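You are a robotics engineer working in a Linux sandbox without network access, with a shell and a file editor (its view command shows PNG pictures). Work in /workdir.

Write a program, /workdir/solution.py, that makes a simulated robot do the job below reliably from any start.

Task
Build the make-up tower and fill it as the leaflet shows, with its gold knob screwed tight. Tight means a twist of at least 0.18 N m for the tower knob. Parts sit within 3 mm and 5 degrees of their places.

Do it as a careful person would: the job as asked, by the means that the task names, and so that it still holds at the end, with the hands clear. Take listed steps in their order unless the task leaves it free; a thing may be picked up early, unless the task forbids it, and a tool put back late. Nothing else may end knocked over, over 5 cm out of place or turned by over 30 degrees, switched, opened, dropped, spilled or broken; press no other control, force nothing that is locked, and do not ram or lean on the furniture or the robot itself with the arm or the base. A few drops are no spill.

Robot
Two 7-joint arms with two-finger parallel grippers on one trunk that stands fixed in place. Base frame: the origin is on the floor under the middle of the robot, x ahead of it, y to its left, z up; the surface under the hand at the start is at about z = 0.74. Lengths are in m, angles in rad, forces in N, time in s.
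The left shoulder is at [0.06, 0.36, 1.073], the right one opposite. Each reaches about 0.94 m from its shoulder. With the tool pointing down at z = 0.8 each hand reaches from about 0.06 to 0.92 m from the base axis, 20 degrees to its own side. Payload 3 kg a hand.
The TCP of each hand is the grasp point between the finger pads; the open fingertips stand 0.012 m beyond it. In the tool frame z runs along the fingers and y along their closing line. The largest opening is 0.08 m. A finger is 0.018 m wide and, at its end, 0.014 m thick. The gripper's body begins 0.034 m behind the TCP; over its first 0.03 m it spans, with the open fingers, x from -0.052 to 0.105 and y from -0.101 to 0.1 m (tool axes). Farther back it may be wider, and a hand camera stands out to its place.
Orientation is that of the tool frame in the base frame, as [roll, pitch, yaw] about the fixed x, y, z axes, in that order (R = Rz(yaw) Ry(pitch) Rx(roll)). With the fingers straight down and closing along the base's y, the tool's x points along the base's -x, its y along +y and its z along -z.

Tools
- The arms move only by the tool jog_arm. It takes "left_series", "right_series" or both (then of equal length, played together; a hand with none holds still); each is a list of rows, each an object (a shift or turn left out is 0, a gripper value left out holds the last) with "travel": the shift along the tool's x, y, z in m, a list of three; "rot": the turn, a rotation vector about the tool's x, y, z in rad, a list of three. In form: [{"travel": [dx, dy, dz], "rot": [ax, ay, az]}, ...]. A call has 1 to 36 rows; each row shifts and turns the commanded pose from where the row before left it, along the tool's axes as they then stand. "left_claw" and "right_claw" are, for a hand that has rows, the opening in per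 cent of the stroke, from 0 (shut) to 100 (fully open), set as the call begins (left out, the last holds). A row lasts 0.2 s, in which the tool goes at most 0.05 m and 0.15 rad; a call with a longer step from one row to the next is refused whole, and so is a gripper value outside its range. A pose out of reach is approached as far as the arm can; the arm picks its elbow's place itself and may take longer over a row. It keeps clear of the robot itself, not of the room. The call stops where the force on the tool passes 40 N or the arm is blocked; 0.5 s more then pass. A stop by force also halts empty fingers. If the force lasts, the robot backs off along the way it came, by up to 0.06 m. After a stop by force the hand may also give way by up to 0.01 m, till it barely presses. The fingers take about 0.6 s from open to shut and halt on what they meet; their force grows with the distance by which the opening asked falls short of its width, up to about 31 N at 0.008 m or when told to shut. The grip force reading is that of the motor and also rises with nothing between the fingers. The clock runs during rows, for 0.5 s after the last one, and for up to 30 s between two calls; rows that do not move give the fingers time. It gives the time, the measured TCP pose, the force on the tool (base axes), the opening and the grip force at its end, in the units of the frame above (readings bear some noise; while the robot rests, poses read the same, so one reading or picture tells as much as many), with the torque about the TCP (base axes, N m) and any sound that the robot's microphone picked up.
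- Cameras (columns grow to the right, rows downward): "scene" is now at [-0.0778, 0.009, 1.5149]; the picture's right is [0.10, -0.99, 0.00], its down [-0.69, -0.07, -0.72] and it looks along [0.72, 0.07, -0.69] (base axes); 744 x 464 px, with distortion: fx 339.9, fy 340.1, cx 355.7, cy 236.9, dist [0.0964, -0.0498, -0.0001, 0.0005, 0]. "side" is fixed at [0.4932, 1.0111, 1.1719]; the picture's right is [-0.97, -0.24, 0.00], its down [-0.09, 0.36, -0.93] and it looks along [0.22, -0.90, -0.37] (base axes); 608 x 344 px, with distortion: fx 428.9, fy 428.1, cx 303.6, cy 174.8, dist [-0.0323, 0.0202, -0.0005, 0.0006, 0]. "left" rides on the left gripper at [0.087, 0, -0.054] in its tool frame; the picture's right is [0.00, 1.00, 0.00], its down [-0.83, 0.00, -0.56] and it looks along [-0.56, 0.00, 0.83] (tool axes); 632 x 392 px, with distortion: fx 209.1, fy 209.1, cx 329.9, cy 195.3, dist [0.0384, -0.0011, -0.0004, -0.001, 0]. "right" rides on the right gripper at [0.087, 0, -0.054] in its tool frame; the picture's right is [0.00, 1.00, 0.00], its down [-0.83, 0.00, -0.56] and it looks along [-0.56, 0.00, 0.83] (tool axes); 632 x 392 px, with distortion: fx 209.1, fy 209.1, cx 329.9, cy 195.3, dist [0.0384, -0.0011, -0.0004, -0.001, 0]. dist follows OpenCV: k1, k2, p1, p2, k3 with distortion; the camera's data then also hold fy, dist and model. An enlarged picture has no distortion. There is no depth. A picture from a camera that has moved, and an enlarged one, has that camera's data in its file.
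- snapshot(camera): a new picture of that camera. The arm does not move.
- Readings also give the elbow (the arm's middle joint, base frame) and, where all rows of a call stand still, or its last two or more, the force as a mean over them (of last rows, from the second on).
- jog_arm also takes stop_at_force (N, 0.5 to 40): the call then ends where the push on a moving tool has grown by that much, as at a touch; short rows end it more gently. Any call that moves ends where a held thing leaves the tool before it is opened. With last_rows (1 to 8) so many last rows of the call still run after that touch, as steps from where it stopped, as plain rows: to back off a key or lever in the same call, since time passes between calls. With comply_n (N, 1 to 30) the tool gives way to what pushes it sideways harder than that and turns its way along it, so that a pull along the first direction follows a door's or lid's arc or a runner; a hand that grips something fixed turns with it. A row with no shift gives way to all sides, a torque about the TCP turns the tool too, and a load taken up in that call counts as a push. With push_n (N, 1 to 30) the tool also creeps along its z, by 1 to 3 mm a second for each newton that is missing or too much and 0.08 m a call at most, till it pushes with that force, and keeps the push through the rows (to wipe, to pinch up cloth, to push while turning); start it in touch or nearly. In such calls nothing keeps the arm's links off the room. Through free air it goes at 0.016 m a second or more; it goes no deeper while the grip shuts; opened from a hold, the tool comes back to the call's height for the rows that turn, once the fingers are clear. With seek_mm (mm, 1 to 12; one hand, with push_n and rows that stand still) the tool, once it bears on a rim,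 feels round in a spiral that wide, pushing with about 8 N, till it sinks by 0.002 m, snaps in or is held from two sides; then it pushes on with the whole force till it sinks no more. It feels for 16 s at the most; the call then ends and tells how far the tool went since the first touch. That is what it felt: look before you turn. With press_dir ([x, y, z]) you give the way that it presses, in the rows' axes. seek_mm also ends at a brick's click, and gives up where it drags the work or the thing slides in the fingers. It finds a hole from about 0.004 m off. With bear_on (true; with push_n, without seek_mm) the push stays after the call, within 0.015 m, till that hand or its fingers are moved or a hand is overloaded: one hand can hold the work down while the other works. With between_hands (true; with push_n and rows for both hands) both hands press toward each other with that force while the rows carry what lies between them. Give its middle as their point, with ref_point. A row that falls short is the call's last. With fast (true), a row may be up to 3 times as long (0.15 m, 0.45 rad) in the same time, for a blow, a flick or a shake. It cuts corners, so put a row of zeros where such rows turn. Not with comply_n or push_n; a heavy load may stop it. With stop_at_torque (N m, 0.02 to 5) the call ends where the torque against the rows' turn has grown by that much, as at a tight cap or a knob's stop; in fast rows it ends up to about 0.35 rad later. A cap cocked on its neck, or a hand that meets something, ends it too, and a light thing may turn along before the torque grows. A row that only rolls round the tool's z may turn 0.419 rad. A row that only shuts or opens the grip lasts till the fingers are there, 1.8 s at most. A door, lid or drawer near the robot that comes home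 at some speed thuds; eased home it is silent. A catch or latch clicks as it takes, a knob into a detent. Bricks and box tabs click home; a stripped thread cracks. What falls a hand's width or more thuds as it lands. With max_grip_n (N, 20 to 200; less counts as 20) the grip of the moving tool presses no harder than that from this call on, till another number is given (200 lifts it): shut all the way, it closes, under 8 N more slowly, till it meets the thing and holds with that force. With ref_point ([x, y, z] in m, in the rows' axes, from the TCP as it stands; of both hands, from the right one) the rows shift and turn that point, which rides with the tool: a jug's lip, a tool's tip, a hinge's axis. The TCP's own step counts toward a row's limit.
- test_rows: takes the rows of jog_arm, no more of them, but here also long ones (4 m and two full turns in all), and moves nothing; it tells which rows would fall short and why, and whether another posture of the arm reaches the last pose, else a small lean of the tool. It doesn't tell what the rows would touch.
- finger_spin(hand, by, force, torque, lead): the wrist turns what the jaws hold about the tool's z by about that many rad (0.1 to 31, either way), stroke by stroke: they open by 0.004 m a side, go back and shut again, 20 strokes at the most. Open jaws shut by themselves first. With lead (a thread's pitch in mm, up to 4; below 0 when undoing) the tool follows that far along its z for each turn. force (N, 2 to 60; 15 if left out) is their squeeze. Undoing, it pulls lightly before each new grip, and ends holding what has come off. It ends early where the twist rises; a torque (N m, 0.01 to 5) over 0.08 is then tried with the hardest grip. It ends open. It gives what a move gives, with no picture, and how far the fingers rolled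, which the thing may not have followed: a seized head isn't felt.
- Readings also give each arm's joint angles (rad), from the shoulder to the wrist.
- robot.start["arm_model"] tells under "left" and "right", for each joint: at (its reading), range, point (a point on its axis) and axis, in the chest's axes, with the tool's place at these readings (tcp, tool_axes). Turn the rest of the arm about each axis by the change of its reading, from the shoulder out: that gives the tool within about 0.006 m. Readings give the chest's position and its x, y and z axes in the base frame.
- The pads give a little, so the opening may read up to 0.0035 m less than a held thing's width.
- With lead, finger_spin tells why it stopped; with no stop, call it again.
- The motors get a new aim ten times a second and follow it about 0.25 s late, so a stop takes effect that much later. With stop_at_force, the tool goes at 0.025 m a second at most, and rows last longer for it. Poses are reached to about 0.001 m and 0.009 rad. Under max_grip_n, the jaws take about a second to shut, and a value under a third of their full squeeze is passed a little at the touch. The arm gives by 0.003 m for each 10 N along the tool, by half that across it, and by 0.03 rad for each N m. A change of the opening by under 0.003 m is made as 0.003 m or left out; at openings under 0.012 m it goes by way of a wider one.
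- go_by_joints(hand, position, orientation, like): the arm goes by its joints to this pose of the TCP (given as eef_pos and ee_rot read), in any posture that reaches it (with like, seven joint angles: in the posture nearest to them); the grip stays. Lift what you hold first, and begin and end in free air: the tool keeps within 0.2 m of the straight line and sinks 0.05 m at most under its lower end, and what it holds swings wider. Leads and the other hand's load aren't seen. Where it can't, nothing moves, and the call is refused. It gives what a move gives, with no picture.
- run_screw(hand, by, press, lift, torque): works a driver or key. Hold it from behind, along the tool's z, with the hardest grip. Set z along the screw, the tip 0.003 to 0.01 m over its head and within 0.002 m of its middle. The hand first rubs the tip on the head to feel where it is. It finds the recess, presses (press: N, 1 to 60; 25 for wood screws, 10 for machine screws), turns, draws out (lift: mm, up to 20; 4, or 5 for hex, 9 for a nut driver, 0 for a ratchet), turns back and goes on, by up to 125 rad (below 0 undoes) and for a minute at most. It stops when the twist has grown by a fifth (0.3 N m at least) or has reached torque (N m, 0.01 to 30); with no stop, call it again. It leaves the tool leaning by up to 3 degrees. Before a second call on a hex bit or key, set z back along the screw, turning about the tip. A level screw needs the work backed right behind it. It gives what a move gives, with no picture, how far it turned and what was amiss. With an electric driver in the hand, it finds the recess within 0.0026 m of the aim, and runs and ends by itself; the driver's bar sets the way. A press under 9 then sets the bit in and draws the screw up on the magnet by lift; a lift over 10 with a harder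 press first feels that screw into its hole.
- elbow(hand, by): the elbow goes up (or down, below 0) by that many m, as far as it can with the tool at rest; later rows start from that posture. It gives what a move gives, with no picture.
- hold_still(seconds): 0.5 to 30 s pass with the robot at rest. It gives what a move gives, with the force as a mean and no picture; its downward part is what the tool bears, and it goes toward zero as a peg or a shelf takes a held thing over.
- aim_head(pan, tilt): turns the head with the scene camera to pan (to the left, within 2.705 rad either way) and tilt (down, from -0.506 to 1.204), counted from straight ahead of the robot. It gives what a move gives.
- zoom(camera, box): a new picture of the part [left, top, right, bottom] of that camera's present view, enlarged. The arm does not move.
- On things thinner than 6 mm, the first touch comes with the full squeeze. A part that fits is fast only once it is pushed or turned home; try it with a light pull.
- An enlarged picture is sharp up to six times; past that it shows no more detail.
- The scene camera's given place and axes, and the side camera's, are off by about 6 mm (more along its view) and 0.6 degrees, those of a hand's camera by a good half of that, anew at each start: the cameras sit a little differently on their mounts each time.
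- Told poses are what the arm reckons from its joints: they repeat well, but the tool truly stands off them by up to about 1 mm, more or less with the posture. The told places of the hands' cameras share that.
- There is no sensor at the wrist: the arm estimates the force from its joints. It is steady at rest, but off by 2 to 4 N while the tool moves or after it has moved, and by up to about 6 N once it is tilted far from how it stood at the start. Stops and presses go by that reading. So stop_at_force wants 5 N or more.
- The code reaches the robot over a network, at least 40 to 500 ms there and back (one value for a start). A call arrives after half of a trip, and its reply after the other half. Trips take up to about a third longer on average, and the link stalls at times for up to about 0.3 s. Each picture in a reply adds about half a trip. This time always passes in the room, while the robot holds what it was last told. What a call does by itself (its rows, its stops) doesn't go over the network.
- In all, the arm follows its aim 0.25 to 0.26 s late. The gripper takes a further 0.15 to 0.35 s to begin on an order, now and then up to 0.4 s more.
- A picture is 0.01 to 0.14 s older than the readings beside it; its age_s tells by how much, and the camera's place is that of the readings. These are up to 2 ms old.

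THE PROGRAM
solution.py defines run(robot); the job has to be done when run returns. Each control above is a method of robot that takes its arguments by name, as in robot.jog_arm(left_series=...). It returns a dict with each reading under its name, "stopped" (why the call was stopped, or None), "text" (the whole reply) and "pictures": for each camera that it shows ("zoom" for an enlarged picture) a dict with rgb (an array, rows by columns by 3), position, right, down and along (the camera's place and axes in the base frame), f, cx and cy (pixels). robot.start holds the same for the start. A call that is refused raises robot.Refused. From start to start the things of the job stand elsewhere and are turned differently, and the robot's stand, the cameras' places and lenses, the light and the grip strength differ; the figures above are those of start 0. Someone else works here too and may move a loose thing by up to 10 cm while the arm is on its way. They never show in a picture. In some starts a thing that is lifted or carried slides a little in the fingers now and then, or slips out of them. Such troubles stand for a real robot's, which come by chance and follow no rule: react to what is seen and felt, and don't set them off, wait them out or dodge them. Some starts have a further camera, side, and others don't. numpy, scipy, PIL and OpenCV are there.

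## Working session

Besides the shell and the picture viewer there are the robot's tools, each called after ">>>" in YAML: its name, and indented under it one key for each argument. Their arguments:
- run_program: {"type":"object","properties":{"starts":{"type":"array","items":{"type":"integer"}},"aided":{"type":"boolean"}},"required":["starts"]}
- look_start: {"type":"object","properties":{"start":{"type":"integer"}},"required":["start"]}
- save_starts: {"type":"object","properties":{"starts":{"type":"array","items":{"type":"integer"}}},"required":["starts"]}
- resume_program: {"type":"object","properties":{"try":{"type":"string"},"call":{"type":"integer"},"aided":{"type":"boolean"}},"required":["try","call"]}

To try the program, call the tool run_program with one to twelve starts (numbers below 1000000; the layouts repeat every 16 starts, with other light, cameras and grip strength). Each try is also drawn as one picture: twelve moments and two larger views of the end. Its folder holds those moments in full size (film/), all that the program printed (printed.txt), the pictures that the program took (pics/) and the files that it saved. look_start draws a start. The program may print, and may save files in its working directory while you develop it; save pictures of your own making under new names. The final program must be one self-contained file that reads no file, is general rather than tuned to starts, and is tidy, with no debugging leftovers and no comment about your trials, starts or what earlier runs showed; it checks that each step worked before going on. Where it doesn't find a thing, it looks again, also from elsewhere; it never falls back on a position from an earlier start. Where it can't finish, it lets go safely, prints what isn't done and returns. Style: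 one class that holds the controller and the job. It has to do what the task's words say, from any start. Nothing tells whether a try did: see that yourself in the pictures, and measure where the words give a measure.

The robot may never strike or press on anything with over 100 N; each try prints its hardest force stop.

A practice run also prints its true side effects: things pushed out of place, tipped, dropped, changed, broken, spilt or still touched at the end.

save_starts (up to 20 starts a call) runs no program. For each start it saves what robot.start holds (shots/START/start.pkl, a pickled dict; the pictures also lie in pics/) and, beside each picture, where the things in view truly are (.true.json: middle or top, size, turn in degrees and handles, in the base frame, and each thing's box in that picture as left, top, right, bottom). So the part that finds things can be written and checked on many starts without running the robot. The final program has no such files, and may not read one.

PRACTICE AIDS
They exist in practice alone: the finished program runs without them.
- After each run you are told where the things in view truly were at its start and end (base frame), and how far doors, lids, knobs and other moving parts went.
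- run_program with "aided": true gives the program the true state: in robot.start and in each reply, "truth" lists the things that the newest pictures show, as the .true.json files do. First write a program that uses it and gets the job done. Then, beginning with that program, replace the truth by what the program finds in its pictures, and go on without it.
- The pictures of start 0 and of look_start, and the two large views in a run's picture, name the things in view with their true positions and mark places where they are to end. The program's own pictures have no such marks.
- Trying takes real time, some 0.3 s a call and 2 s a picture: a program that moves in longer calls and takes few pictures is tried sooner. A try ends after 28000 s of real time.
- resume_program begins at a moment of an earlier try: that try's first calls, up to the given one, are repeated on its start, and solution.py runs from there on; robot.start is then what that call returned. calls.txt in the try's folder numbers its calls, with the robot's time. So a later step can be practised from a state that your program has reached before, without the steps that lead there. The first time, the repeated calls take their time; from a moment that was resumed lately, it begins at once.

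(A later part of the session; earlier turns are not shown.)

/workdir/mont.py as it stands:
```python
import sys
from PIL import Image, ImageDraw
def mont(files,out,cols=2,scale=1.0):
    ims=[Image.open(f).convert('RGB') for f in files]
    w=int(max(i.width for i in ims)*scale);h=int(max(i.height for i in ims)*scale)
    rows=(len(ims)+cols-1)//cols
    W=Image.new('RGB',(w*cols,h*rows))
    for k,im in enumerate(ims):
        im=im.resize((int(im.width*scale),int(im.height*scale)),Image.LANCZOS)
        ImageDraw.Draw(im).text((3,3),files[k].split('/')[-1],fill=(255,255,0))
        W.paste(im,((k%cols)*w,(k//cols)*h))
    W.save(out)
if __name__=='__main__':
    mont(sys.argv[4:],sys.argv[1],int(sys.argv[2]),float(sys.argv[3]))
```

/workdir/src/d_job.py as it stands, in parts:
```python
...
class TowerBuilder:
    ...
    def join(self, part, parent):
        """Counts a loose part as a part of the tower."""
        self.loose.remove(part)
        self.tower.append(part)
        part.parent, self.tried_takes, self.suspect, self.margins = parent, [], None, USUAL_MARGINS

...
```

```bash
cd /workdir && cat src/c_room.py
```

```text
# ------------------------------------------------------------------ room for the hands

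FINGERS_DOWN = np.diag([-1.0, 1.0, -1.0])
FOREIGN_HEIGHT = 300.0
ROW_SHIFT, CARRYING_SHIFT, ROW_TURN = 45.0, 12.0, 0.135
# The least room round a hand and the least reach that its arm has to spare.
USUAL_MARGINS, TIGHT_MARGINS = Record(room=2.5, reach=8.0), Record(room=0.8, reach=0.5)
LEAST_BEND = -0.15
UPPER_ARM, FOREARM, FOREARM_KINK = 326.6, 392.8, 0.21


def tool_axes(yaw, tilt=0.0):
    """Fingers down and closing along the level direction yaw + 90 degrees, then tilted about that."""
    return about_z(yaw) @ rotation_of([0, -tilt, 0]) @ FINGERS_DOWN


def wrist_of(hand, tool):
    """The wrist's middle, and the direction from there out to the tool's axis."""
    on_axis = tool[:3, 3] - 207 * tool[:3, 2]
    outward = on_axis - hand.shoulder
    outward = outward - (outward @ tool[:3, 2]) * tool[:3, 2]
    outward /= np.linalg.norm(outward)
    return on_axis - 88 * outward, outward


def spare_reach(hand, tool):
    return 717 - np.linalg.norm(wrist_of(hand, tool)[0] - hand.shoulder)


def within_reach(hand, tool):
    """The pose, drawn in toward the shoulder as far as it takes to reach it."""
    inward = (hand.shoulder - tool[:3, 3]) * [1, 1, 0]
    for _ in range(3):
        tool = shifted(tool, inward / np.linalg.norm(inward) * max(0, USUAL_MARGINS.reach - spare_reach(hand, tool)))
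    return tool


def wrist_roll(hand, tool):
    """The last joint's angle from the middle of its range, anticlockwise as seen from above."""
    outward = wrist_of(hand, tool)[1] @ tool[:3, :3]
    return wrap(np.arctan2(-outward[1], -outward[0]) + hand.side * QUARTER / 2)


def wrist_bend(hand, tool):
    """The sine of the angle by which the tool is bent down from the forearm while the elbow is up.
    Below 0 the arm has to swing its elbow aside or to turn its wrist over."""
    x, y, z = wrist_of(hand, tool)[0] - hand.shoulder
    span = np.linalg.norm([x, y, z])
    at_wrist = np.arccos(min(1, (span ** 2 + FOREARM ** 2 - UPPER_ARM ** 2) / (2 * FOREARM * span)))
    slope = np.arcsin(-z / span) + at_wrist + FOREARM_KINK
    return -tool[:3, 2] @ [*polar(np.sin(slope), np.arctan2(y, x)), np.cos(slope)]


def wound_heading(hand, tool):
    """The tool's heading, counted on so that the wrist's stop never lies between two such headings."""
    x, y, _ = tool[:3, 3] - hand.shoulder
    near = np.arctan2(y, x) + wrist_roll(hand, tool) - hand.side * QUARTER / 2
    return near + wrap(heading(tool) - near)


def between(hand, start, goal, shares):
    """Poses on the straight way from one tool pose to another."""
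    first, last = wound_heading(hand, start), wound_heading(hand, goal)
    upright = about_z(-first) @ start[:3, :3]
    tipping = vector_of(upright.T @ about_z(-last) @ goal[:3, :3])
    return [pose_of(start[:3, 3] + share * (goal[:3, 3] - start[:3, 3]),
                    about_z(first + share * (last - first)) @ upright @ rotation_of(share * tipping)) for share in shares]


def rows_needed(hand, start, goal, row_shift=ROW_SHIFT):
    first, last = wound_heading(hand, start), wound_heading(hand, goal)
    tipping = np.linalg.norm(vector_of(start[:3, :3].T @ about_z(first - last) @ goal[:3, :3]))
    return max(distance(start, goal) / row_shift, (abs(last - first) + tipping) / ROW_TURN)


def paced(hand, way, row_shift=ROW_SHIFT):
    """The poses, a row apart, in which the tool follows a way with a gentle start and stop."""
    marks = np.cumsum([0] + [rows_needed(hand, *leg, row_shift) + 1e-9 for leg in zip(way, way[1:])])
    count = 1 if marks[-1] < 0.4 else int(np.ceil(marks[-1])) + 2
    speeds = np.minimum(1, np.minimum(1 + np.arange(count), count - np.arange(count)) / 2.5)
    places = np.interp(np.cumsum(speeds) / speeds.sum() * marks[-1], marks, np.arange(len(way)))
    legs = np.minimum(places.astype(int), len(way) - 2)
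    return [between(hand, way[leg], way[leg + 1], [place - leg])[0] for place, leg in zip(places, legs)]


def box_points(xs, ys, zs, step):
    axes = [np.linspace(low, high, 1 + int(np.ceil(abs(high - low) / step))) for low, high in (xs, ys, zs)]
    points = lattice(*axes)
    return points[((points == points.min(0)) | (points == points.max(0))).any(1)]


def hand_points(gap, step=5.0, stroke=0.0):
    """Points on the outside of a hand with its camera, in the tool frame, and of what its fingers sweep in a stroke."""
    fingers = [box_points((-width, width), (side * (gap - stroke) / 2, side * (gap / 2 + depth)), zs, step)
               for side in (-1, 1)
               for width, depth, zs in ((9, 14, (-8, 12)), (10.5, 21, (-20, -8)), (10.5, 27, (-34, -20)))]
    body = [box_points(*box, 2 * step) for box in (
        ((-22, 22), (-102, 102), (-48, -34)), ((-30, 30), (-106, 106), (-100, -48)), ((-53, -22), (-45, 45), (-70, -44)),
        ((45, 70), (-30, 30), (-70, -43)), ((70, 106), (-30, 30), (-90, -49)))]
    flange = box_points((-45, 45), (-45, 45), (-190, -110), 5 * step)
    return np.vstack([*fingers, *body, flange])


def arm_points(hand, tool, points):
    """A hand's points in the base frame, with the underside of its wrist."""
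    wrist = wrist_of(hand, tool)[0]
    return np.vstack([apply(tool, points), wrist + lattice((-50, 0, 50), (-50, 0, 50), [-65])])


def uprights(things):
    """The things as upright walls: rows of the two ends on the table, the half thickness and the top."""
    rows = []
    for thing in things:
        for solid in thing.model.solids:
            top = apply(thing.pose, corners(solid))[:, 2].max()
            if solid.round and solid.hole > 50:
                ring = polar((solid.radius + solid.hole) / 2, np.linspace(0, TURN, 21))
                rim = apply(thing.pose, np.c_[ring, np.full(len(ring), solid.z1)])
                rows += [[*first[:2], *second[:2], 3.5, max(first[2], second[2])] for first, second in zip(rim, rim[1:])]
            elif solid.round:
                ends = apply(thing.pose, np.array([[*solid.at, solid.z0], [*solid.at, solid.z1]]))
                rows.append([*ends[0, :2], *ends[1, :2], solid.radius, top])
            else:
                middle = apply(thing.pose, solid.axes @ (solid.low + solid.high) / 2)[:2]
                halves = (thing.pose[:3, :3] @ solid.axes * (solid.high - solid.low) / 2).T[:, :2]
                longest, across, _ = sorted(halves, key=np.linalg.norm, reverse=True)
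                strips = cell_centres(-1, 1, 10 / max(np.linalg.norm(across), 5))
                for centre in middle + strips[:, None] * across:
                    rows.append([*(centre - longest), *(centre + longest), np.linalg.norm(across) / len(strips), top])
    return np.array(rows).reshape(-1, 6)


def foreign_uprights(cells):
    """The outline of whatever else stands on the table, as tall posts."""
    outlines = cv2.findContours(cells.astype(np.uint8), cv2.RETR_EXTERNAL, cv2.CHAIN_APPROX_NONE)[0]
    spots = [MAP_CELLS.reshape(*MAP_SHAPE, 3)[row, column, :2] for outline in outlines for column, row in outline[::3, 0]]
    return np.array([[*spot, *spot, 10, TABLE_Z + FOREIGN_HEIGHT] for spot in spots]).reshape(-1, 6)


def beyond_table_ends(table):
    """The cells to the left and right of the table, where a wall or furniture may stand."""
    near = cv2.dilate(table.astype(np.uint8), np.ones((21, 21), np.uint8)).astype(bool)
    return ~near & (np.abs(MAP_CELLS[:, 1]) > 600).reshape(MAP_SHAPE)


def sideways_gaps(points, walls):
    """The level distance from each point to each wall."""
    span = walls[:, 2:4] - walls[:, :2]
    x, y = points[:, :1] - walls[:, 0], points[:, 1:2] - walls[:, 1]
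    along = np.clip((x * span[:, 0] + y * span[:, 1]) / ((span ** 2).sum(1) + 1e-9), 0, 1)
    return np.hypot(x - along * span[:, 0], y - along * span[:, 1]) - walls[:, 4]


def walls_near(points, walls, margin):
    middle = (points.min(0) + points.max(0))[None] / 2
    return walls[sideways_gaps(middle, walls)[0] < np.linalg.norm((points - middle)[:, :2], axis=1).max() + margin]


def clearance(points, walls, most=15.0):
    """How far the points are from the walls, here and all the way straight up."""
    walls = walls_near(points, walls[walls[:, 5] > points[:, 2].min() - most], most)
    if not len(walls):
        return most
    points = points[points[:, 2] < walls[:, 5].max() + most]
    beside, above = sideways_gaps(points, walls), points[:, 2:] - walls[:, 5]
    return np.where((beside > 0) & (above > 0), np.hypot(beside, above), np.maximum(beside, above)).min(initial=most)


def lift_needed(points, walls, floor, margin=14.0):
    """How far the points must rise to pass over the walls and to stay above the floor."""
    walls = walls_near(points, walls, margin)
    rise = (walls[:, 5] + margin - points[:, 2:])[sideways_gaps(points, walls) < margin]
    return rise.max(initial=floor - points[:, 2].min())


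def awkwardness(hand, tool, points, walls, margins=USUAL_MARGINS):
    """What a pose costs a hand in room, reach, roll and bend; infinite where it cannot be taken."""
    spare = min(spare_reach(hand, tool), spare_reach(hand, shifted(tool, UP * max(30, 900 - tool[2, 3]))))
    if spare < margins.reach:
        return np.inf
    roll, bend = abs(wrist_roll(hand, tool)), wrist_bend(hand, tool)
    if roll > 2.6 or bend < LEAST_BEND:
        return np.inf
    points = arm_points(hand, tool, points)
    behind_fingers = (points - tool[:3, 3]) @ tool[:3, 2] < -30
    room = min(clearance(points, walls), points[behind_fingers, 2].min() - TABLE_Z)
    if room < margins.room or points[:, 2].min() < TABLE_Z - 1:
        return np.inf
    return (15 - room) / 4 + max(0, 40 - spare) / 15 + 0.15 * roll ** 2 + 10 * max(0, 0.2 - bend)


def arch_over(heights):
    """The lowest curve without dips that passes over evenly spaced heights."""
    arch = np.array(heights, float)
    for first in range(len(arch)):
        for last in range(first + 2, len(arch)):
            chord = np.linspace(heights[first], heights[last], last - first + 1)
            arch[first:last + 1] = np.maximum(arch[first:last + 1], chord)
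    return arch


def way_over(hand, goal, points, walls, floor):
    """Tool poses from above the hand's aim to above the goal that keep in reach and the points over the walls."""
    way = between(hand, hand.aim, goal, np.linspace(0, 1, 2 + int(2 * rows_needed(hand, hand.aim, goal))))
    for _ in range(4):
        heights = [pose[2, 3] + max(0, lift_needed(arm_points(hand, pose, points), walls, floor)) for pose in way]
        way = [shifted(pose, UP * (height - pose[2, 3])) for pose, height in zip(way, arch_over(heights))]
        if all(spare_reach(hand, pose) > USUAL_MARGINS.reach / 2 for pose in way[1:]):
            break
        way[1:] = [within_reach(hand, pose) for pose in way[1:]]
    return way


# ------------------------------------------------------------------ the leaflet

def step_of(kind, parent, places, depth, hover=None, beyond=4.0, proud=2.0):
    """Parts of this kind go to the places on the parent and slide home by depth. They are lined up at the
    height hover and pushed toward a point beyond their place, and may then stand proud of it by so much."""
    return Record(kind=kind, parent=parent, places=places, depth=depth, hover=hover or depth + 3, beyond=beyond, proud=proud)


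STEPS = [
    step_of('pot', 'base', [pose_of((*at, 12)) for at in RINGS], 7),
    step_of('divider', 'base', [pose_of((*polar(65.9, turn), 12), about_z(turn)) for turn in AXES], 10.3, hover=21),
    step_of('column', 'base', [pose_of((0, 0, 12))], 22),
    step_of('large tier', 'base', [pose_of((0, 0, 82))], 18),
    step_of('bottle', 'large tier', [pose_of((*at, 5.3)) for at in RINGS], 10.5, beyond=1.5),
    step_of('small tier', 'large tier', [pose_of((0, 0, 62))], 42),
    step_of('knob', 'large tier', [pose_of((0, 0, 92))], 11, beyond=1, proud=13),
    step_of('lipstick', 'small tier', [pose_of((*at, 5)) for at in CUPS], 11, beyond=1.5),
]
COUNTS = {'base': 1, 'large tier': 1, 'small tier': 1, 'rack': 1, 'divider': 4, 'column': 1, 'pot': 4,
          'lipstick': 4, 'bottle': 4, 'knob': 1}


def hold_of(height, width, flat=None, at=(0, 0), squeeze=200):
    """Where a part is gripped: how high on it, the width and place of what the fingers close on,
    the axis across its faces if that is flat, and the hardest squeeze that it bears, in N."""
    opening = max(width + 9, 16) if width else 0
    return Record(height=height, width=width, flat=flat, at=at, squeeze=squeeze, opening=opening,
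                  points=hand_points(opening, stroke=(opening - width) * (width > 44)))


# Holds of standing parts; the height is that of the fingertips.
HOLDS = {'base': hold_of(21.8, 16, 'y'), 'pot': hold_of(20, 43, squeeze=20), 'divider': hold_of(24, 4, 'y'),
         'column': hold_of(49, 32), 'large tier': hold_of(65, 16, 'y'), 'bottle': hold_of(38.5, 16, squeeze=28),
         'small tier': hold_of(16.8, 30), 'knob': hold_of(3, 29), 'lipstick': hold_of(47.5, 20, squeeze=28)}
# Holds by which a part that stands too far away, or too close to another, is fetched to a better place.
FETCHING_HOLDS = {'small tier': hold_of(6.5, 26, at=CUPS[0]), 'large tier': hold_of(7.5, 33.4, at=RINGS[0]),
                  'divider': hold_of(14, 70, 'x')}
# Holds of fallen parts; the height is that at which the pads touch.
FALLEN_HOLDS = {
    'base': [hold_of(29, 16, axis) for axis in 'xy'],
    'pot': [hold_of(height, 43, squeeze=20) for height in (10, 20, 32)] + [hold_of(20, 40, 'z', squeeze=20)],
    'divider': [*[hold_of(height, 70, 'x') for height in (8, 14, 20, 26, 32)],
                hold_of(10, 4, 'y'), hold_of(35, 4, 'y'), hold_of(22.7, 45.4, 'z')],
    'column': [hold_of(height, 32) for height in (15, 35, 58)],
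    'large tier': [hold_of(77, 16, axis) for axis in 'xy'],
    'bottle': [*[hold_of(height, width, squeeze=28) for height, width in ((10, 27), (22, 27), (32, 27), (48, 16))],
               hold_of(27, 54, 'z', squeeze=28)],
    'small tier': [hold_of(25, 30)],
    'knob': [hold_of(height, 29) for height in (5, 10, 15)] + [hold_of(11, 22, 'z')],
    'lipstick': [hold_of(height, 20, squeeze=28) for height in (12, 34, 54)] + [hold_of(34, 68, 'z', squeeze=28)],
}
# The holds by which a part is dragged in from afar: fingers that shut on whatever lies between them, or shut ones set on it.
PINCH, RAKE = hold_of(0, 71, squeeze=20), hold_of(0, 0, squeeze=20)
RAKE_HOVER = 4.0
LYING_COST, DRAGGING_COST = 25, 60
TILTS = [0, 0.2, -0.2, 0.4, -0.4, 0.6, -0.6, 0.8, -0.8, 1.0, -1.0]

# How far a fit may shift and turn a part, in mm and rad.
STANDING = (6, 6, 0.3, 0.001, 0.001, 0.15)
STANDING_HIGH = (6, 6, 0.5, 0.002, 0.002, 0.1)
STANDING_STILL = (1, 1, 0.2, 0.001, 0.001, 0.01)
TWISTED = (3, 3, 0.5, 0.003, 0.003, 0.05)
SEATED = (1, 1, 0.5, 0.01, 0.01, 0.05)
IN_SLOT = (1.5, 1, 0.5, 0.01, 0.005, 0.02)
HELD = (0.1, 0.1, 2, 0.003, 0.03, 0.02)


def make_thing(kind, pose):
    return Record(kind=kind, model=MODELS[kind], pose=pose, parent=None)


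def on_table(pose):
    """A pose stood upright on the table."""
    return pose_of((*pose[:2, 3], TABLE_Z), about_z(heading(pose)))


def settled(pose):
    """A pose, stood upright on the table if it nearly does so."""
    return on_table(pose) if lean(pose) < 0.1 and pose[2, 3] < TABLE_Z + 4 else pose


def stances_of(shape):
    """The upright poses at the table's origin in which a part is looked for."""
    lopsided = shape.period > QUARTER or shape is MODELS['small tier']
    return [pose_of(UP * TABLE_Z, about_z(turn)) for turn in (cell_centres(0, shape.period, 0.3) if lopsided else [0])]


def has_fallen(thing):
    return lean(thing.pose) > (0.3 if thing.kind == 'divider' else 0.1)


def centre_of(thing):
    return apply(thing.pose, thing.model.centre)


def stands_in(thing, slot):
    return thing.kind == 'divider' and not has_fallen(thing) and distance(thing.pose, slot) < 8


def shows_turn(thing):
    """Whether a turn about the vertical changes how a thing looks."""
    return thing.model.period > 0 or np.sin(lean(thing.pose)) > 0.3


def shows_edge_only(thing, hold):
    """Whether the camera of a hand that takes this hold sees a thing edge on."""
    return thing.kind == 'divider' and hold.flat == 'y'


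def sits_at(thing, place):
    """Whether a part is where it belongs, and upright and turned as it should be."""
    turn = wrap(heading(thing.pose) - heading(place), thing.model.period) if thing.model.period else 0
    return distance(thing.pose, place) < 3 and lean(thing.pose) < 0.07 and abs(turn) < 0.085


def grips_of(shape, hold, tilt):
    """The different tool poses, in the part's frame, in which the fingers can close on a hold with this tilt."""
    height = hold.height + 12 * np.cos(tilt) + 9 * abs(np.sin(tilt))
    span = 0.1 if hold.flat or not shape.period else TURN if any(hold.at) else shape.period
    grips = [pose_of((*hold.at, height), tool_axes(yaw + QUARTER * (hold.flat == 'x'), tilt))
             for yaw in np.arange(0, span - 0.01, TURN / 24)]
    walls, points = uprights([Record(model=shape, pose=np.eye(4))]), hand_points(hold.opening)
    return [grip for grip in grips if clearance(apply(grip, points), walls) > 0.3]


def centred(hold, grip):
    """A part's pose in the tool frame once the fingers have closed on it and lined it up."""
    at, closing = np.array([*hold.at, hold.height]), grip[1, :3]
    lined_up = np.round(closing) if hold.flat else closing * [1, 1, 0]
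    rotation = grip[:3, :3] @ rotation_of(np.cross(lined_up, closing))
    return pose_of(apply(grip, at) * [1, 0, 1] - rotation @ at, rotation)


def turns_of(shape):
    """The turns about its own axis after which a part fits its place again."""
    return [pose_of(rotation=about_z(turn)) for turn in np.arange(0, TURN - 0.01, shape.period or TURN / 24)]


def standing_options(thing, goals, fetching):
    """The ways to take a standing part to one of the goals. Each has a cost, a hold, a grip, and the
    part's alike poses to choose from where it is taken and where it is put."""
    turns = turns_of(thing.model)
    takes, puts = [thing.pose @ turn for turn in turns], [goal @ turn for goal in goals for turn in turns]
    holds = [(HOLDS[thing.kind], 0)]
    if fetching and thing.kind in FETCHING_HOLDS:
        holds.append((FETCHING_HOLDS[thing.kind], 6))
    return [Record(cost=cost + 8 * abs(tilt), hold=hold, grip=grip, takes=takes, puts=puts)
            for (hold, cost), tilt in product(holds, TILTS if fetching or thing.kind != 'knob' else [0])
            for grip in grips_of(thing.model, hold, tilt)]


def closing_lines(thing, hold):
    """The nearly level directions along which the fingers can close on a hold of a fallen part."""
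    axis = thing.pose[:3, 'xyz'.index(hold.flat or 'z')]
    if hold.flat:
        lines = [axis, -axis]
    else:
        across = np.cross(axis, UP + [1e-6, 0, 0])
        lines = [rotation_of(turn * axis) @ across / np.linalg.norm(across) for turn in np.arange(0, TURN, TURN / 12)]
    return [closing for closing in lines if abs(closing[2]) < (0.6 if hold.flat else 0.3)]


def opening_needed(shape, grip):
    """How far the fingers must open to pass a part in this grip; infinite where the hand would meet it."""
    x, y, z = apply(inverse(grip), np.vstack([shape.hull, shape.skin[:, :3]])).T
    return 2 * np.abs(y[(np.abs(x) < 10) & (z < 13)]).max(initial=0) if z.min() > -31 else np.inf


def fallen_grips(thing, hold):
    """Tool poses in the frame of a fallen part, each with a cost. The part may lie off the pads'
    middle, toward their lowest corner, so that the fingers keep above what it lies on."""
    for closing, tilt in product(closing_lines(thing, hold), np.arange(-1.1, 1.11, 0.1)):
        yaw, roll = np.arctan2(-closing[0], closing[1]), np.arcsin(closing[2])
        axes = about_z(yaw) @ rotation_of([roll, 0, 0]) @ tool_axes(0, tilt)
        corner = np.array([9 * np.clip(3 * tilt, -1, 1), 0, 12])
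        for share in (0, 0.3, 0.55, 0.87) if hold.flat else (0, 0.3, 0.55):
            grip = inverse(thing.pose) @ pose_of(apply(thing.pose, UP * hold.height) - axes @ (share * corner), axes)
            if opening_needed(thing.model, grip) < hold.width + 2:
                yield 2 * share + 4 * tilt ** 2 + 15 * roll ** 2 + abs(hold.height - thing.model.centre[2]) / 60, grip


def settings_down(thing, hold, grip, spots):
    """The ways to set a part down on one of the spots with this grip, as a cost and the part's poses: upright;
    or leaning, if it is squat enough to settle; or else lying, its top not away from the robot, to be stood up later."""
    leans = [(0, 0)] + [(side * 0.3, 3) for side in (-1, 1) if thing.kind in ('pot', 'knob')]
    if thing.model.radius < 40 and hold.flat != 'y':
        leans += [(side * (QUARTER + off), LYING_COST + 5 * abs(off)) for side in (-1, 1) for off in (0, -0.3, 0.3)]
    upright, face_up = (np.arctan2(-grip[axis, 0], -grip[axis, 2]) for axis in (2, 1))
    tilts = [(wrap(upright + angle), cost) for angle, cost in leans]
    if hold.flat == 'z':
        tilts = [(wrap(face_up, np.pi) if thing.kind == 'divider' else 0, LYING_COST + 3)]
    for tilt, cost in tilts:
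        rotation = tool_axes(0, tilt) @ grip[:3, :3].T
        stance = pose_of((*-(rotation @ thing.model.centre)[:2], -(thing.model.hull @ rotation[2]).min()), rotation)
        if abs(tilt) < 1.15 and apply(stance @ grip, hold.points)[:, 2].min() > 0:
            stances = [pose_of(rotation=about_z(turn)) @ stance for turn in np.arange(0, TURN, TURN / 16)]
            yield cost + 4 * tilt ** 2, [spot @ stance for spot in spots for stance in stances
                                         if cost < LYING_COST or stance[0, 2] < 0.2]


def righting_trouble(hand, shape, pose, points, walls):
    """What it will cost a hand to get at a part from its top, if that is put down lying."""
    if lean(pose) < 1:
        return 0
    tool = pose_of(apply(pose, shape.centre) + 15 * UP, tool_axes(np.arctan2(-pose[1, 2], -pose[0, 2]), 0.5))
    return min(10, awkwardness(hand, tool, points, walls))


def pinches(thing):
    """The grips, each with a cost, that pinch a lying part, however askew or near its end."""
    shape = thing.model
    heights, yaws, tilts = np.linspace(5, shape.height - 5, 7), np.arange(0, TURN, TURN / 24), np.arange(-0.9, 0.91, 0.15)
    for height, yaw, tilt in product(heights, yaws, tilts):
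        axes = tool_axes(yaw, tilt)
        x, y, z = apply(thing.pose, UP * height) - 4 * axes[:, 2]
        grip = inverse(thing.pose) @ pose_of((x, y, max(z, TABLE_Z + 2 + 12 * np.cos(tilt) + 9 * abs(np.sin(tilt)))), axes)
        opening = opening_needed(shape, grip)
        if 0 < opening < PINCH.width - 4:
            yield opening / 10 + abs(height - shape.centre[2]) / 20, grip


def rakes(thing, bearing):
    """The grips, each with a cost, in which the fingertips' edge hovers over a part's plate from an outstretched arm."""
    points, upward = apply(thing.pose, thing.model.skin[:, :3]), thing.model.skin[:, 3:6] @ thing.pose[2, :3]
    plate, walls = points[(upward > 0.99) & (points[:, 2] < TABLE_Z + 8)], uprights([thing])
    for point, aside, tilt in product(plate, (0, -8, 8, -12, 12), (0.7, 0.85)):
        axes = tool_axes(bearing + np.pi, -tilt)
        tool = pose_of(point + RAKE_HOVER * UP - axes @ [-9, aside, 12], axes)
        if clearance(apply(tool, RAKE.points), walls) > 2:
            yield np.linalg.norm(point - centre_of(thing)) / 10 + abs(aside) / 10, inverse(thing.pose) @ tool


def dragging_options(thing, shoulder):
    """The ways to drag a part along the table that is far from the nearer shoulder."""
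    x, y, _ = centre_of(thing) - shoulder
    if np.hypot(x, y) < (730 if has_fallen(thing) else 850) or apply(thing.pose, thing.model.hull)[:, 2].min() > TABLE_Z + 4:
        return []
    bearing = np.arctan2(y, x)
    puts = [shifted(thing.pose, [*-polar(40, bearing + turn), 0]) for turn in (0, -0.5, 0.5)]
    return [Record(cost=DRAGGING_COST + cost, hold=hold, grip=grip, takes=[thing.pose], puts=puts)
            for hold, grips in ((PINCH, pinches(thing) if has_fallen(thing) else []), (RAKE, rakes(thing, bearing)))
            for cost, grip in grips]


def fallen_options(thing, spots):
    """The ways to take a fallen part and set it down on one of the spots."""
    return [Record(cost=cost + extra, hold=hold, grip=grip, takes=[thing.pose], puts=puts)
            for hold in FALLEN_HOLDS[thing.kind] for cost, grip in fallen_grips(thing, hold)
            for extra, puts in settings_down(thing, hold, grip, spots)]
```

```bash
cd /workdir && python dev/dg.py 033_start83 | head -80; ls runs/033_start83; cat runs/033_start83/printed.txt | head -40
```

```text
start83  potL. botR. basR. potR
  !117 the right hand was stopped on its way down: stoppe [F143 pot 653,161,740 z1.0 0.71/0.87] potL. potL
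  !176 the pot has slipped out of the fingers [F228 pot 621,-7,762 z1.0 0.36/0.54] [F242 pot 652,161,740 z1.0 0.67/0.89] [F257 pot 580,-116,762 z0.1 -0.34/0.26] [F271 pot 658,189,774 z-0.6 -0.07/0.24] [F284 pot 622,-9,763 z1.0 0.66/0.70] potR
  !295 the fingers did not close on the pot [F320 pot 620,-7,762 z1.0 0.38/0.57] potR~0.1 !328 [F352 pot 619,-6,761 z1.0 0.37/0.51] [F365 pot 620,-5,760 z1.0 0.37/0.51] [F377 pot 916,-401,782 z-0.7 0.15/0.09] [F389 pot 862,-392,784 z-0.7 0.08/0.11] [F401 pot 732,-260,787 z-0.9 -0.13/0.19] potL. potL
  !435 the pot has slipped out of the fingers [F489 pot 719,39,752 z1.0 0.73/0.70] [F503 pot 621,-5,761 z1.0 0.32/0.55] [F516 pot 661,188,777 z-0.7 -0.16/0.17] [F530 pot 783,40,791 z-0.5 -0.58/0.28] [F544 pot 764,110,775 z-0.5 -0.17/0.13]
  !544 no pot is to be seen [F595 pot 621,-5,761 z1.0 0.29/0.50] [F608 pot 664,248,724 z1.0 -0.17/0.38] [F623 pot 626,-42,767 z0.4 -0.18/0.32] [F639 pot 620,-6,761 z1.0 0.58/0.62] potR~0.1
  !649 the fingers did not close on the pot [F673 pot 621,-5,761 z1.0 0.33/0.52] [F685 pot 622,-5,761 z1.0 0.35/0.52] [F698 pot 941,-400,783 z-0.7 0.18/0.07] [F710 pot 882,-330,775 z-1.0 0.06/0.13] [F722 pot 800,-222,784 z-1.0 -0.10/0.19]
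  !722 no pot is to be seen [F771 pot 624,-6,761 z1.0 0.34/0.57] potR
  !780 the fingers did not close on the pot [F804 pot 622,-4,760 z1.0 0.30/0.52] [F816 pot 625,-7,762 z1.0 0.36/0.52] [F828 pot 882,-374,782 z-0.7 0.09/0.11] [F840 pot 898,-355,786 z-0.8 0.13/0.08] [F852 pot 739,-387,786 z-0.9 -0.01/0.16]
  !852 no pot is to be seen [F904 pot 623,-8,762 z1.0 0.71/0.60] potR
  !914 the fingers did not close on the pot [F939 pot 621,-3,760 z1.0 0.33/0.56] [F951 pot 625,-7,762 z1.0 0.33/0.51] [F964 pot 869,-389,777 z-0.9 0.11/0.08] [F976 pot 733,-364,759 z-0.9 0.06/0.21] [F988 pot 941,-403,781 z-0.7 0.18/0.08]
  !988 no pot is to be seen [F1040 pot 624,-9,762 z1.0 0.68/0.50] potR
  !1049 the fingers did not close on the pot [F1073 pot 623,-6,761 z1.0 0.34/0.53] [F1086 pot 777,-416,782 z-1.0 -0.04/0.15] [F1098 pot 907,-379,780 z-0.6 0.15/0.11] [F1110 pot 626,-8,762 z1.0 0.33/0.53] [F1122 pot 870,-472,784 z-0.9 0.06/0.09]
  !1122 no pot is to be seen [F1171 pot 629,-10,761 z1.0 0.20/0.49] [F1185 pot 626,-9,763 z1.0 0.68/0.57] potR
  !1196 the fingers did not close on the pot
calls.txt
film
film.png
fits.pkl
log.txt
pics
printed.txt
solution.py
Setback: the right hand was stopped on its way down: stopped in row 10 (right hand): the force on the tool changed by as much as was asked; the commanded pose now lies on the row's line, as far along as the tool got.
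Setback: the pot has slipped out of the fingers.
Setback: the fingers did not close on the pot.
Setback: the fingers did not close on the pot.
Setback: the pot has slipped out of the fingers.
Setback: no pot is to be seen.
Setback: the fingers did not close on the pot.
Setback: no pot is to be seen.
Setback: the fingers did not close on the pot.
Setback: no pot is to be seen.
Setback: the fingers did not close on the pot.
Setback: no pot is to be seen.
Setback: the fingers did not close on the pot.
Setback: no pot is to be seen.
Setback: the fingers did not close on the pot.
Not done: 1 x pot not in place, 4 x divider not in place, 1 x column not in place, 1 x large tier not in place, 4 x bottle not in place, 1 x small tier not in place, 1 x knob not in place, 4 x lipstick not in place.
```

```bash
cd /workdir && cat dev/devlog.py | head -150; cat dev/dg.py
```

```text
import pickle, time, atexit
class Dev:
    def __init__(s): s.log=[]; s.t=0; s.n=0; s.calls=0; s.stop=True; s.lines=[]; s.tries=[]
    def begin(s,robot):
        np.set_printoptions(suppress=True,linewidth=200,precision=2)
        s.f=open('log.txt','w'); s.pk=open('fits.pkl','wb'); s.t0=time.time()
        for name in ('jog_arm','zoom','hold_still','finger_spin','test_rows','elbow','go_by_joints'):
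            def wrapped(fn=getattr(robot,name),**kw):
                s.calls+=1; r=fn(**kw); s.t=r.get('time',s.t) or s.t
                if 'zoom' in r.get('pictures',{}): r['pictures']['zoom']['call']=s.calls
                return r
            setattr(robot,name,wrapped)
    def say(s,*a):
        print(f'[{s.calls} {s.t:.0f}'+(f' real {time.time()-s.t0:.0f}]' if a[0]=='PICK' else ']'),*[f'{x:.2f}' if isinstance(x,float) else x for x in a],file=s.f); s.f.flush()
    def dump(s,**d): pickle.dump(dict(d,call=s.calls),s.pk); s.pk.flush()
    def view(s,v): return dict(hand=v.hand.name,tool=v.tool,gap=v.gap,mount=v.hand.mount,focal=v.focal,centre=v.centre,call=v.call,colour=v.hand.table_colour)
    def jog(s,b,hand,goal,n,opt):
        e=inverse(goal)@hand.tool
        s.say('  jog',hand.name[0],n,goal[:3,3].round(),'err',(hand.tool-goal)[:3,3],(1000*vector_of(e[:3,:3])).round(),'F',np.array(b.reply[hand.name+'_force']),'gap',hand.gap,{k[-4:]:round(v,1) for k,v in opt.items()},b.reply['stopped'] or '')
        if 'blocked' in b.reply['text'] or 'out of reach' in b.reply['text']: s.say('NOTE',b.reply['text'].replace(chr(10),' | '))
    def elbow(s,b,hand,tag): s.say('  elbow',tag,hand.name[0],hand.elbow.round(),np.array(b.reply[hand.name+'_joint angles']),(hand.tool-hand.aim)[:3,3],b.reply['stopped'] or '')
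    def fit(s,b,tag,thing,views,fit,frame=None):
        R=(frame if frame is not None else pose_of(rotation=about_z(heading(views[-1].tool))))[:3,:3]
        s.say(' ',tag,thing.kind,'d',(fit.pose-thing.pose)[:3,3]@R,(1000*vector_of(fit.pose[:3,:3]@thing.pose[:3,:3].T)@R).round(),'z',fit.pose[2,3],'sup',float(fit.support),fit.count)
        s.dump(tag=tag,kind=thing.kind,before=thing.pose,pose=fit.pose,support=fit.support,views=[s.view(v) for v in views],others=[(t.kind,t.pose) for t in b.in_sight(thing)])
    def around(s,thing,score):
        if score<0.15: s.say('  around',thing.kind,thing.pose[:2,3].round(),float(score))
    def adopt(s,kind,fits,likely,last):
        if likely:
            b=max(likely,key=lambda f:f.colour+f.support); s.lines.append(f'{kind[:3]}{b.colour*100:.0f}/{b.support*100:.0f}'); fits=[f for f in fits if f is not b]
        if fits and (last or not likely):
            b=max(fits,key=lambda f:f.colour+f.support); s.lines.append(f'({"" if likely else kind[:3]}{b.colour*100:.0f}/{b.support*100:.0f})')
    def survey(s,b,views):
        s.say('survey',' '.join(s.lines),'missing',{k:b.missing(k) for k in COUNTS if b.missing(k)}); s.lines=[]
        s.dump(tag='survey',views=[s.view(v) for v in views],loose=[(t.kind,t.pose) for t in b.loose],tower=[(t.kind,t.pose) for t in b.tower])
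    def fallen(s,b,thing,views,fit):
        kind,spot=thing.kind,centre_of(thing)
        s.say('NOTE fallen',kind,spot.round(),'->',fit.pose[:3,3].round(1),'axis',fit.pose[:3,2],'col',float(fit.colour),'sup',float(fit.support),fit.count)
        s.say('   tries',' | '.join(s.tries)); s.tries=[]
        s.dump(tag='fallen',kind=kind,spot=spot,guess=thing.pose,pose=fit.pose,views=[s.view(v) for v in views],others=[(t.kind,t.pose) for t in b.in_sight()])
    def map(s,b,table,foreign): s.dump(tag='map',table=table,foreign=foreign)
    def plan(s,b,p):
        s.say('PICK',p.thing.kind,p.hand.name,p.take[:3,3].round(),'->',p.put[:3,3].round(),'h','DRAG' if p.hold in (PINCH,RAKE) else p.hold.height,p.hold.flat,'leans',float(lean(p.take)),float(lean(p.put)),'tools',float(lean(p.take@p.grip@np.diag([1,-1,-1,1]))),float(lean(p.put@p.grip@np.diag([1,-1,-1,1]))),'cost',float(p.cost),'tilt',float(np.arccos(np.clip(-p.grip[2,2],-1,1))),'yaws',float(heading(p.take@p.grip)),float(heading(p.put@p.grip)))
    def press(s,b,hand,goal):
        now=hand.tool@hand.grip; R=about_z(heading(hand.tool))
        s.say(' PRESS',hand.part.kind,(now-goal)[:3,3]@R,(1000*vector_of(now[:3,:3]@goal[:3,:3].T)@R).round(),'F',np.array(b.reply[hand.name+'_force'])@R)
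    def setback(s,b,e):
        s.say('SETBACK',e); s.dump(tag='state',loose=[(t.kind,t.pose) for t in b.loose],tower=[(t.kind,t.pose) for t in b.tower],foreign=b.foreign,free=b.free_cells,hands=[(h.tool,h.part and h.part.kind,h.grip) for h in b.hands]); s.n+=1
        if s.n>DEV_SETBACKS: globals()['MOST_SETBACKS_IN_A_ROW']=0
DEV=Dev(); DEV_SETBACKS=15
_make_view=make_view
def make_view(picture,hand):
    v=_make_view(picture,hand); v.call=picture.get('call'); return v
import sys,glob,re
W=int(sys.argv[2]) if len(sys.argv)>2 else 0
for d in sorted(glob.glob(f'/workdir/runs/{sys.argv[1]}*')):
    L=open(d+'/log.txt').read().splitlines(); out=[]; last=None
    for i,l in enumerate(L):
        c=l[1:].split()[0] if l.startswith('[') else ''
        if ' PICK ' in l:
            m=re.search(r'PICK (\w+)( tier)? (\w).*leans (\S+) (\S+) tools (\S+) (\S+)',l); a,b,t,u=map(float,m.groups()[3:])
            out.append(f' {m[1][:3]}{m[3].upper()}'+'DRAG'*('DRAG' in l)+(f'{{{a:.1f}>{b:.1f},{t:.1f}>{u:.1f}}}' if a>.1 else f'~{t:.1f}' if t>.05 else ''))
        elif ' PRESS ' in l:
            z=float(re.search(r'PRESS [a-z ]+\[([^\]]*)\]',l)[1].split()[2]); out.append(f'({z:.1f})' if abs(z)>1.2 else '.')
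        elif 'NOTE unwound' in l: out.append(f' <UNWOUND@{c}>')
        elif 'SLID' in l: out.append(f'<SLID@{c}>')
        elif 'SETBACK' in l:
            s=l[l.index('SETBACK')+8:][:50]
            out.append(f'\n  !{c} {s}' if s!=last else f' !{c}'); last=s
        elif 'NOTE fallen' in l: m=re.search(r'fallen ([a-z ]+) \[.*-> \[(.*?)\] axis \[(.*?)\] col (\S+) sup (\S+)',l); out.append(f' [F{c} {m[1][:3]} '+','.join(f'{float(x):.0f}' for x in m[2].split())+f' z{float(m[3].split()[2]):.1f} {m[4]}/{m[5]}]')
        elif 'NOTE DROP' in l: out.append(' DROP@'+','.join(f'{float(x):.0f}' for x in re.search(r'DROP [a-z ]+\[(.*?)\]',l)[1].split()))
        elif 'NOTE twists' in l: out.append(' tw'+re.sub(' +',' ',re.search(r'twists (\[.*?\])',l)[1]))
        elif 'NOTE inspect' in l: out.append(' min '+min(l.split()[4:],key=lambda s:int(s[3:])))
        elif '] spin' in l: out.append(' sp'+re.search(r'rolled: (\d+)',l)[1])
    print(d.split('/')[-1][4:],''.join(out))
```

```bash
cd /workdir && python - <<'E'
import glob,re
for d in sorted(glob.glob('runs/03[23]_*')):
    L=open(d+'/log.txt').read().splitlines()
    out=[];kind=None;cur=None
    for l in L:
        if ' PICK ' in l:
            if cur: out.append(cur)
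            kind=re.search(r'PICK (\w+)',l)[1]; cur=[] if kind=='pot' else None; closed=False
        elif cur is not None and ' jog ' in l:
            g=float(re.search(r'gap (\S+)',l)[1])
            if 'ip_n' in l: closed=True
            elif 'claw' in l and closed: closed=False
            if closed: cur.append(g)
    if cur: out.append(cur)
    print(d[5:],' | '.join(f'{c[0]:.1f}>{min(c):.1f}' for c in out if c))
E
sed -n '/^\[14[3-9]/,/^\[180/p' runs/033_start83/log.txt | cut -c1-220 | head -60
```

```text
032_start71 41.4>41.4 | 41.3>41.3 | 41.3>41.3 | 40.6>40.6
032_start72 40.8>40.5 | 41.1>40.9 | 41.3>40.6 | 41.3>40.3 | 40.4>40.4 | 41.1>41.1
032_start73 40.8>40.8 | 40.9>40.9 | 40.4>40.4 | 40.6>40.4
032_start74 40.6>40.6 | 41.1>41.1 | 40.5>40.5 | 40.3>40.1
032_start75 41.3>41.3 | 41.0>41.0 | 41.1>41.1 | 40.8>40.7
032_start76 41.2>41.2 | 40.8>40.8 | 40.8>40.8 | 41.2>41.2 | 41.2>41.2
032_start77 41.3>41.3 | 41.1>41.1 | 40.6>40.6 | 41.3>41.1 | 41.1>32.3 | 40.1>40.1 | 40.6>40.6 | 41.3>41.3
032_start78 41.3>41.3 | 40.9>40.9 | 40.6>40.6 | 40.6>40.6
032_start79 41.3>41.3 | 41.3>41.3 | 41.6>41.6 | 40.6>40.6
032_start80 40.6>35.8 | 40.3>35.8 | 40.6>40.6 | 40.6>40.6 | 40.6>40.6 | 41.0>41.0 | 40.3>40.3
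032_start81 41.0>32.0 | 39.7>22.7 | 39.4>39.4 | 40.0>40.0 | 40.6>35.8 | 40.0>40.0 | 40.0>40.0 | 41.0>41.0 | 41.0>41.0 | 40.6>40.6 | 41.0>40.6
032_start82 40.9>40.9 | 40.7>40.7 | 40.9>40.9 | 40.9>40.9 | 40.7>40.7
033_start71 41.4>41.4 | 41.3>41.3 | 41.3>31.4 | 40.6>40.6 | 41.0>41.0 | 41.2>41.2
033_start83 40.5>40.5 | 40.8>40.8 | 39.4>38.1 | 38.8>38.8 | 39.1>39.1 | 40.1>40.1 | 39.4>38.4 | 39.1>39.1 | 38.1>38.1 | 38.1>38.1 | 37.7>37.7 | 38.1>38.1
033_start84 41.0>41.0 | 40.8>40.8 | 39.8>39.8 | 41.0>41.0
033_start85 40.5>40.5 | 40.8>40.8 | 40.1>40.1 | 40.8>40.5
033_start86 40.8>40.5 | 40.5>40.5 | 41.1>41.1 | 41.1>31.6 | 41.1>41.1
033_start87 41.3>41.3 | 41.3>41.3 | 41.2>41.2 | 40.8>40.3
033_start88 41.0>41.0 | 41.3>41.3 | 41.3>32.0 | 41.3>41.3 | 41.0>41.0 | 41.3>41.3 | 40.6>40.6
033_start89 40.3>40.3 | 40.6>40.6 | 40.3>40.3 | 40.1>39.8
033_start90 40.9>40.9 | 41.1>40.9 | 40.9>40.9 | 40.5>40.4 | 41.1>40.8
033_start91 41.2>41.2 | 40.9>40.9 | 41.2>40.9 | 40.6>40.6
033_start92 41.3>41.3 | 40.3>40.3 | 40.6>40.6 | 41.3>41.3 | 40.3>40.3
033_start93 41.2>41.2 | 41.0>41.0 | 40.7>40.7 | 41.2>41.2 | 41.2>41.2
[143 293] NOTE fallen pot [653. 161. 766.] -> [652.7 161.1 740.1] axis [ 0. -0.  1.] col 0.71 sup 0.87 445
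[143 293]    tries [653. 161. 740.] [ 0. -0.  1.] 0.71 0.87
[143 293 real 445] PICK pot left [778. 320. 740.] -> [626.  39. 752.] h 20 None leans 0.00 0.00 tools 0.00 0.00 cost 0.67 tilt 0.00 yaws -0.26 -0.79
[144 306]   jog l 29 [778. 320. 867.] err [ 0.05 -0.21  0.71] [-3.  2. -0.] F [-0.2  0.   0. ] gap 52.00 {'claw': 65.0} 
[146 307]   around pot [586. 267.] 0.00
[147 307]   refit pot d [-0.58 -0.71  0.19] [-0. -2. -0.] z 739.91 sup 0.96 113
[148 313]   jog l 11 [777. 320. 772.] err [0.05 0.4  0.12] [-4.  4.  2.] F [-0.3 -0.3  1.9] gap 52.00 {'orce': 9} 
[150 314]   refit pot d [-0.21  0.05  0.6 ] [-0. -0. -0.] z 740.50 sup 1.00 105
[151 316]   jog l 1 [777. 320. 772.] err [0.45 0.53 0.42] [-6.  4.  2.] F [-0.4  0.1  1.6] gap 40.80 {'ip_n': 20, 'claw': 0.0} 
[152 324]   jog l 36 [649.  82. 886.] err [-0.25 -0.13 -0.12] [-4.  3. -1.] F [-0.4  1.  -0.6] gap 40.80 {} 
[153 326]   jog l 5 [626.  39. 886.] err [ 0.25 -0.64 -0.11] [-3.  2. -2.] F [-0.1  0.9 -0.4] gap 40.80 {} 
[155 327]   around divider [687. 236.] 0.08
[155 327]   around divider [683. 272.] 0.00
[155 327]   around pot [586. 267.] 0.00
[156 327]   refit base d [ 0.04 -0.07  0.01] [ 0. -1.  1.] z 739.98 sup 0.95 407
[157 327]   grip pot d [ 0.53 -0.15 -0.38] [-5.  0. -0.] z 853.53 sup 0.97 101
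[158 333]   jog l 11 [626.  39. 794.] err [0.03 0.57 0.31] [-4.  3. -2.] F [-0.6  0.2  2.1] gap 40.80 {'orce': 9} 
[160 334]   grip pot d [ 0.42 -0.15 -0.35] [-6.  1. -0.] z 761.66 sup 0.98 101
[160 334]   refit base d [-0.25  0.24  0.34] [-0.  0. -0.] z 740.32 sup 0.90 180
[161 336]   jog l 1 [626.  39. 794.] err [ 0.03  0.22 -0.24] [-4.  3. -2.] F [-0.6  0.2  2.2] gap 40.80 {} 
[162 338]   jog l 10 [626.  39. 780.] err [ 0.53 -0.28  4.16] [-6. -0. -1.] F [-3.2  0.7  8.4] gap 40.80 {'orce': 10} 
[162 338]  PRESS pot [0.59 0.36 0.16] [ 6. -0.  1.] F [-2.75 -1.78  8.4 ]
[163 339]   jog l 1 [626.  39. 784.] err [0.03 0.32 0.  ] [-4.  3. -3.] F [-1.6  0.7  1.1] gap 40.80 {} 
[164 341]   jog l 1 [626.  39. 784.] err [ 0.13  0.42 -0.5 ] [-5.  3. -3.] F [-1.8  0.8  1.8] gap 52.00 {'claw': 65.0} 
[165 343]   jog l 6 [626.  39. 867.] err [-0.17  0.72 -0.52] [-5.  3. -3.] F [-1.4  0.4  0.3] gap 52.00 {} 
[167 344]   refit pot d [-0.19  0.14 -0.07] [-4.  4.  0.] z 752.28 sup 0.95 107
[167 344 real 486] PICK pot left [586. 267. 739.] -> [625. -54. 752.] h 20 None leans 0.00 0.00 tools 0.00 0.00 cost 0.79 tilt 0.00 yaws -0.26 -2.36
[168 347]   jog l 8 [586. 267. 867.] err [-0.06 -0.01 -0.28] [-1. -4. -1.] F [-0.2  1.   0.8] gap 52.00 {'claw': 65.0} 
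[171 348]   refit pot d [-0.05 -0.56  0.54] [-1. -2. -0.] z 739.96 sup 0.97 113
[172 354]   jog l 11 [585. 267. 772.] err [ 0.27  0.47 -0.63] [-4. -2.  1.] F [0.1 0.8 1.4] gap 52.00 {'orce': 9} 
[174 355]   refit pot d [-0.1   0.15  0.25] [ 0. -1.  0.] z 740.21 sup 0.99 105
[175 357]   jog l 1 [585. 267. 772.] err [ 0.35  0.5  -0.3 ] [-4. -2.  1.] F [0.5 0.9 1.5] gap 39.40 {'ip_n': 20, 'claw': 0.0} 
[176 365]   jog l 36 [619.  -5. 886.] err [0.21 0.18 0.1 ] [-1.  4.  2.] F [-0.8  1.4 -0.3] gap 38.10 {} 
[176 365] SETBACK the pot has slipped out of the fingers
[177 367]   jog l 1 [619.  -5. 886.] err [0.11 0.38 0.  ] [-1.  4. -0.] F [-0.8  1.2  0.5] gap 52.00 {'claw': 65.0} 
[178 369]   jog l 7 [619.  -5. 986.] err [0.21 0.68 0.  ] [-1.  4. -0.] F [-0.6  0.7  0.1] gap 52.00 {} 
[180 374]   jog l 18 [ 580.  300. 1120.] err [-0.3   0.7   0.53] [ 5. -4. -2.] F [-0.5  0.3  1. ] gap 79.90 {'claw': 100.0} 
```

```bash
cd /workdir && ls runs/033_start83/pics | sed -n 1,5p; P=runs/033_start83/pics; python mont.py /tmp/m.png 3 0.6 $P/150_zoom.png $P/157_zoom.png $P/174_zoom.png $P/221_zoom.png $P/222_zoom.png $P/293_zoom.png 2>&1 | tail -2; ls $P | awk -F_ '$1>=170 && $1<=180'; grep -n "^17[4-7]" runs/033_start83/calls.txt | cut -c1-300
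```

```text
000_left.json
000_left.png
000_right.json
000_right.png
000_scene.json
    fp = builtins.open(filename, "rb")
FileNotFoundError: [Errno 2] No such file or directory: 'runs/033_start83/pics/157_zoom.png'
173_zoom.json
173_zoom.png
174_zoom.json
174_zoom.png
177_zoom.json
177_zoom.png
174:174 355.5 s zoom
175:175 357.2 s jog_arm
176:176 365.3 s jog_arm
177:177 366.6 s jog_arm
```

```bash
cd /workdir && P=runs/033_start83/pics; ls $P | grep png | awk -F_ '$1>=148 && $1<=300' | tr '\n' ' '; python mont.py /tmp/m.png 3 0.6 $P/150_zoom.png $P/160_zoom.png $P/174_zoom.png $P/221_zoom.png $P/222_zoom.png $P/293_zoom.png 2>&1 | tail -2
```

```text
150_zoom.png 151_zoom.png 152_zoom.png 153_zoom.png 158_zoom.png 161_zoom.png 164_zoom.png 169_zoom.png 173_zoom.png 174_zoom.png 177_zoom.png 183_zoom.png 184_zoom.png 185_zoom.png 188_zoom.png 196_zoom.png 199_zoom.png 200_zoom.png 203_zoom.png 213_zoom.png 214_zoom.png 215_zoom.png 216_zoom.png 221_zoom.png 222_zoom.png 226_zoom.png 227_zoom.png 232_zoom.png 233_zoom.png 237_zoom.png 238_zoom.png 243_zoom.png 244_zoom.png 248_zoom.png 249_zoom.png 253_zoom.png 256_zoom.png 259_zoom.png 262_zoom.png 267_zoom.png 270_zoom.png 273_zoom.png 277_zoom.png 282_zoom.png 285_zoom.png 289_zoom.png 293_zoom.png 298_zoom.png     fp = builtins.open(filename, "rb")
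FileNotFoundError: [Errno 2] No such file or directory: 'runs/033_start83/pics/160_zoom.png'
```

```bash
cd /workdir && P=runs/033_start83/pics; python mont.py /tmp/m.png 3 0.6 $P/152_zoom.png $P/153_zoom.png $P/174_zoom.png $P/177_zoom.png $P/221_zoom.png $P/222_zoom.png $P/226_zoom.png $P/293_zoom.png $P/298_zoom.png 2>&1 | tail -2
```

```text
(no output)
```

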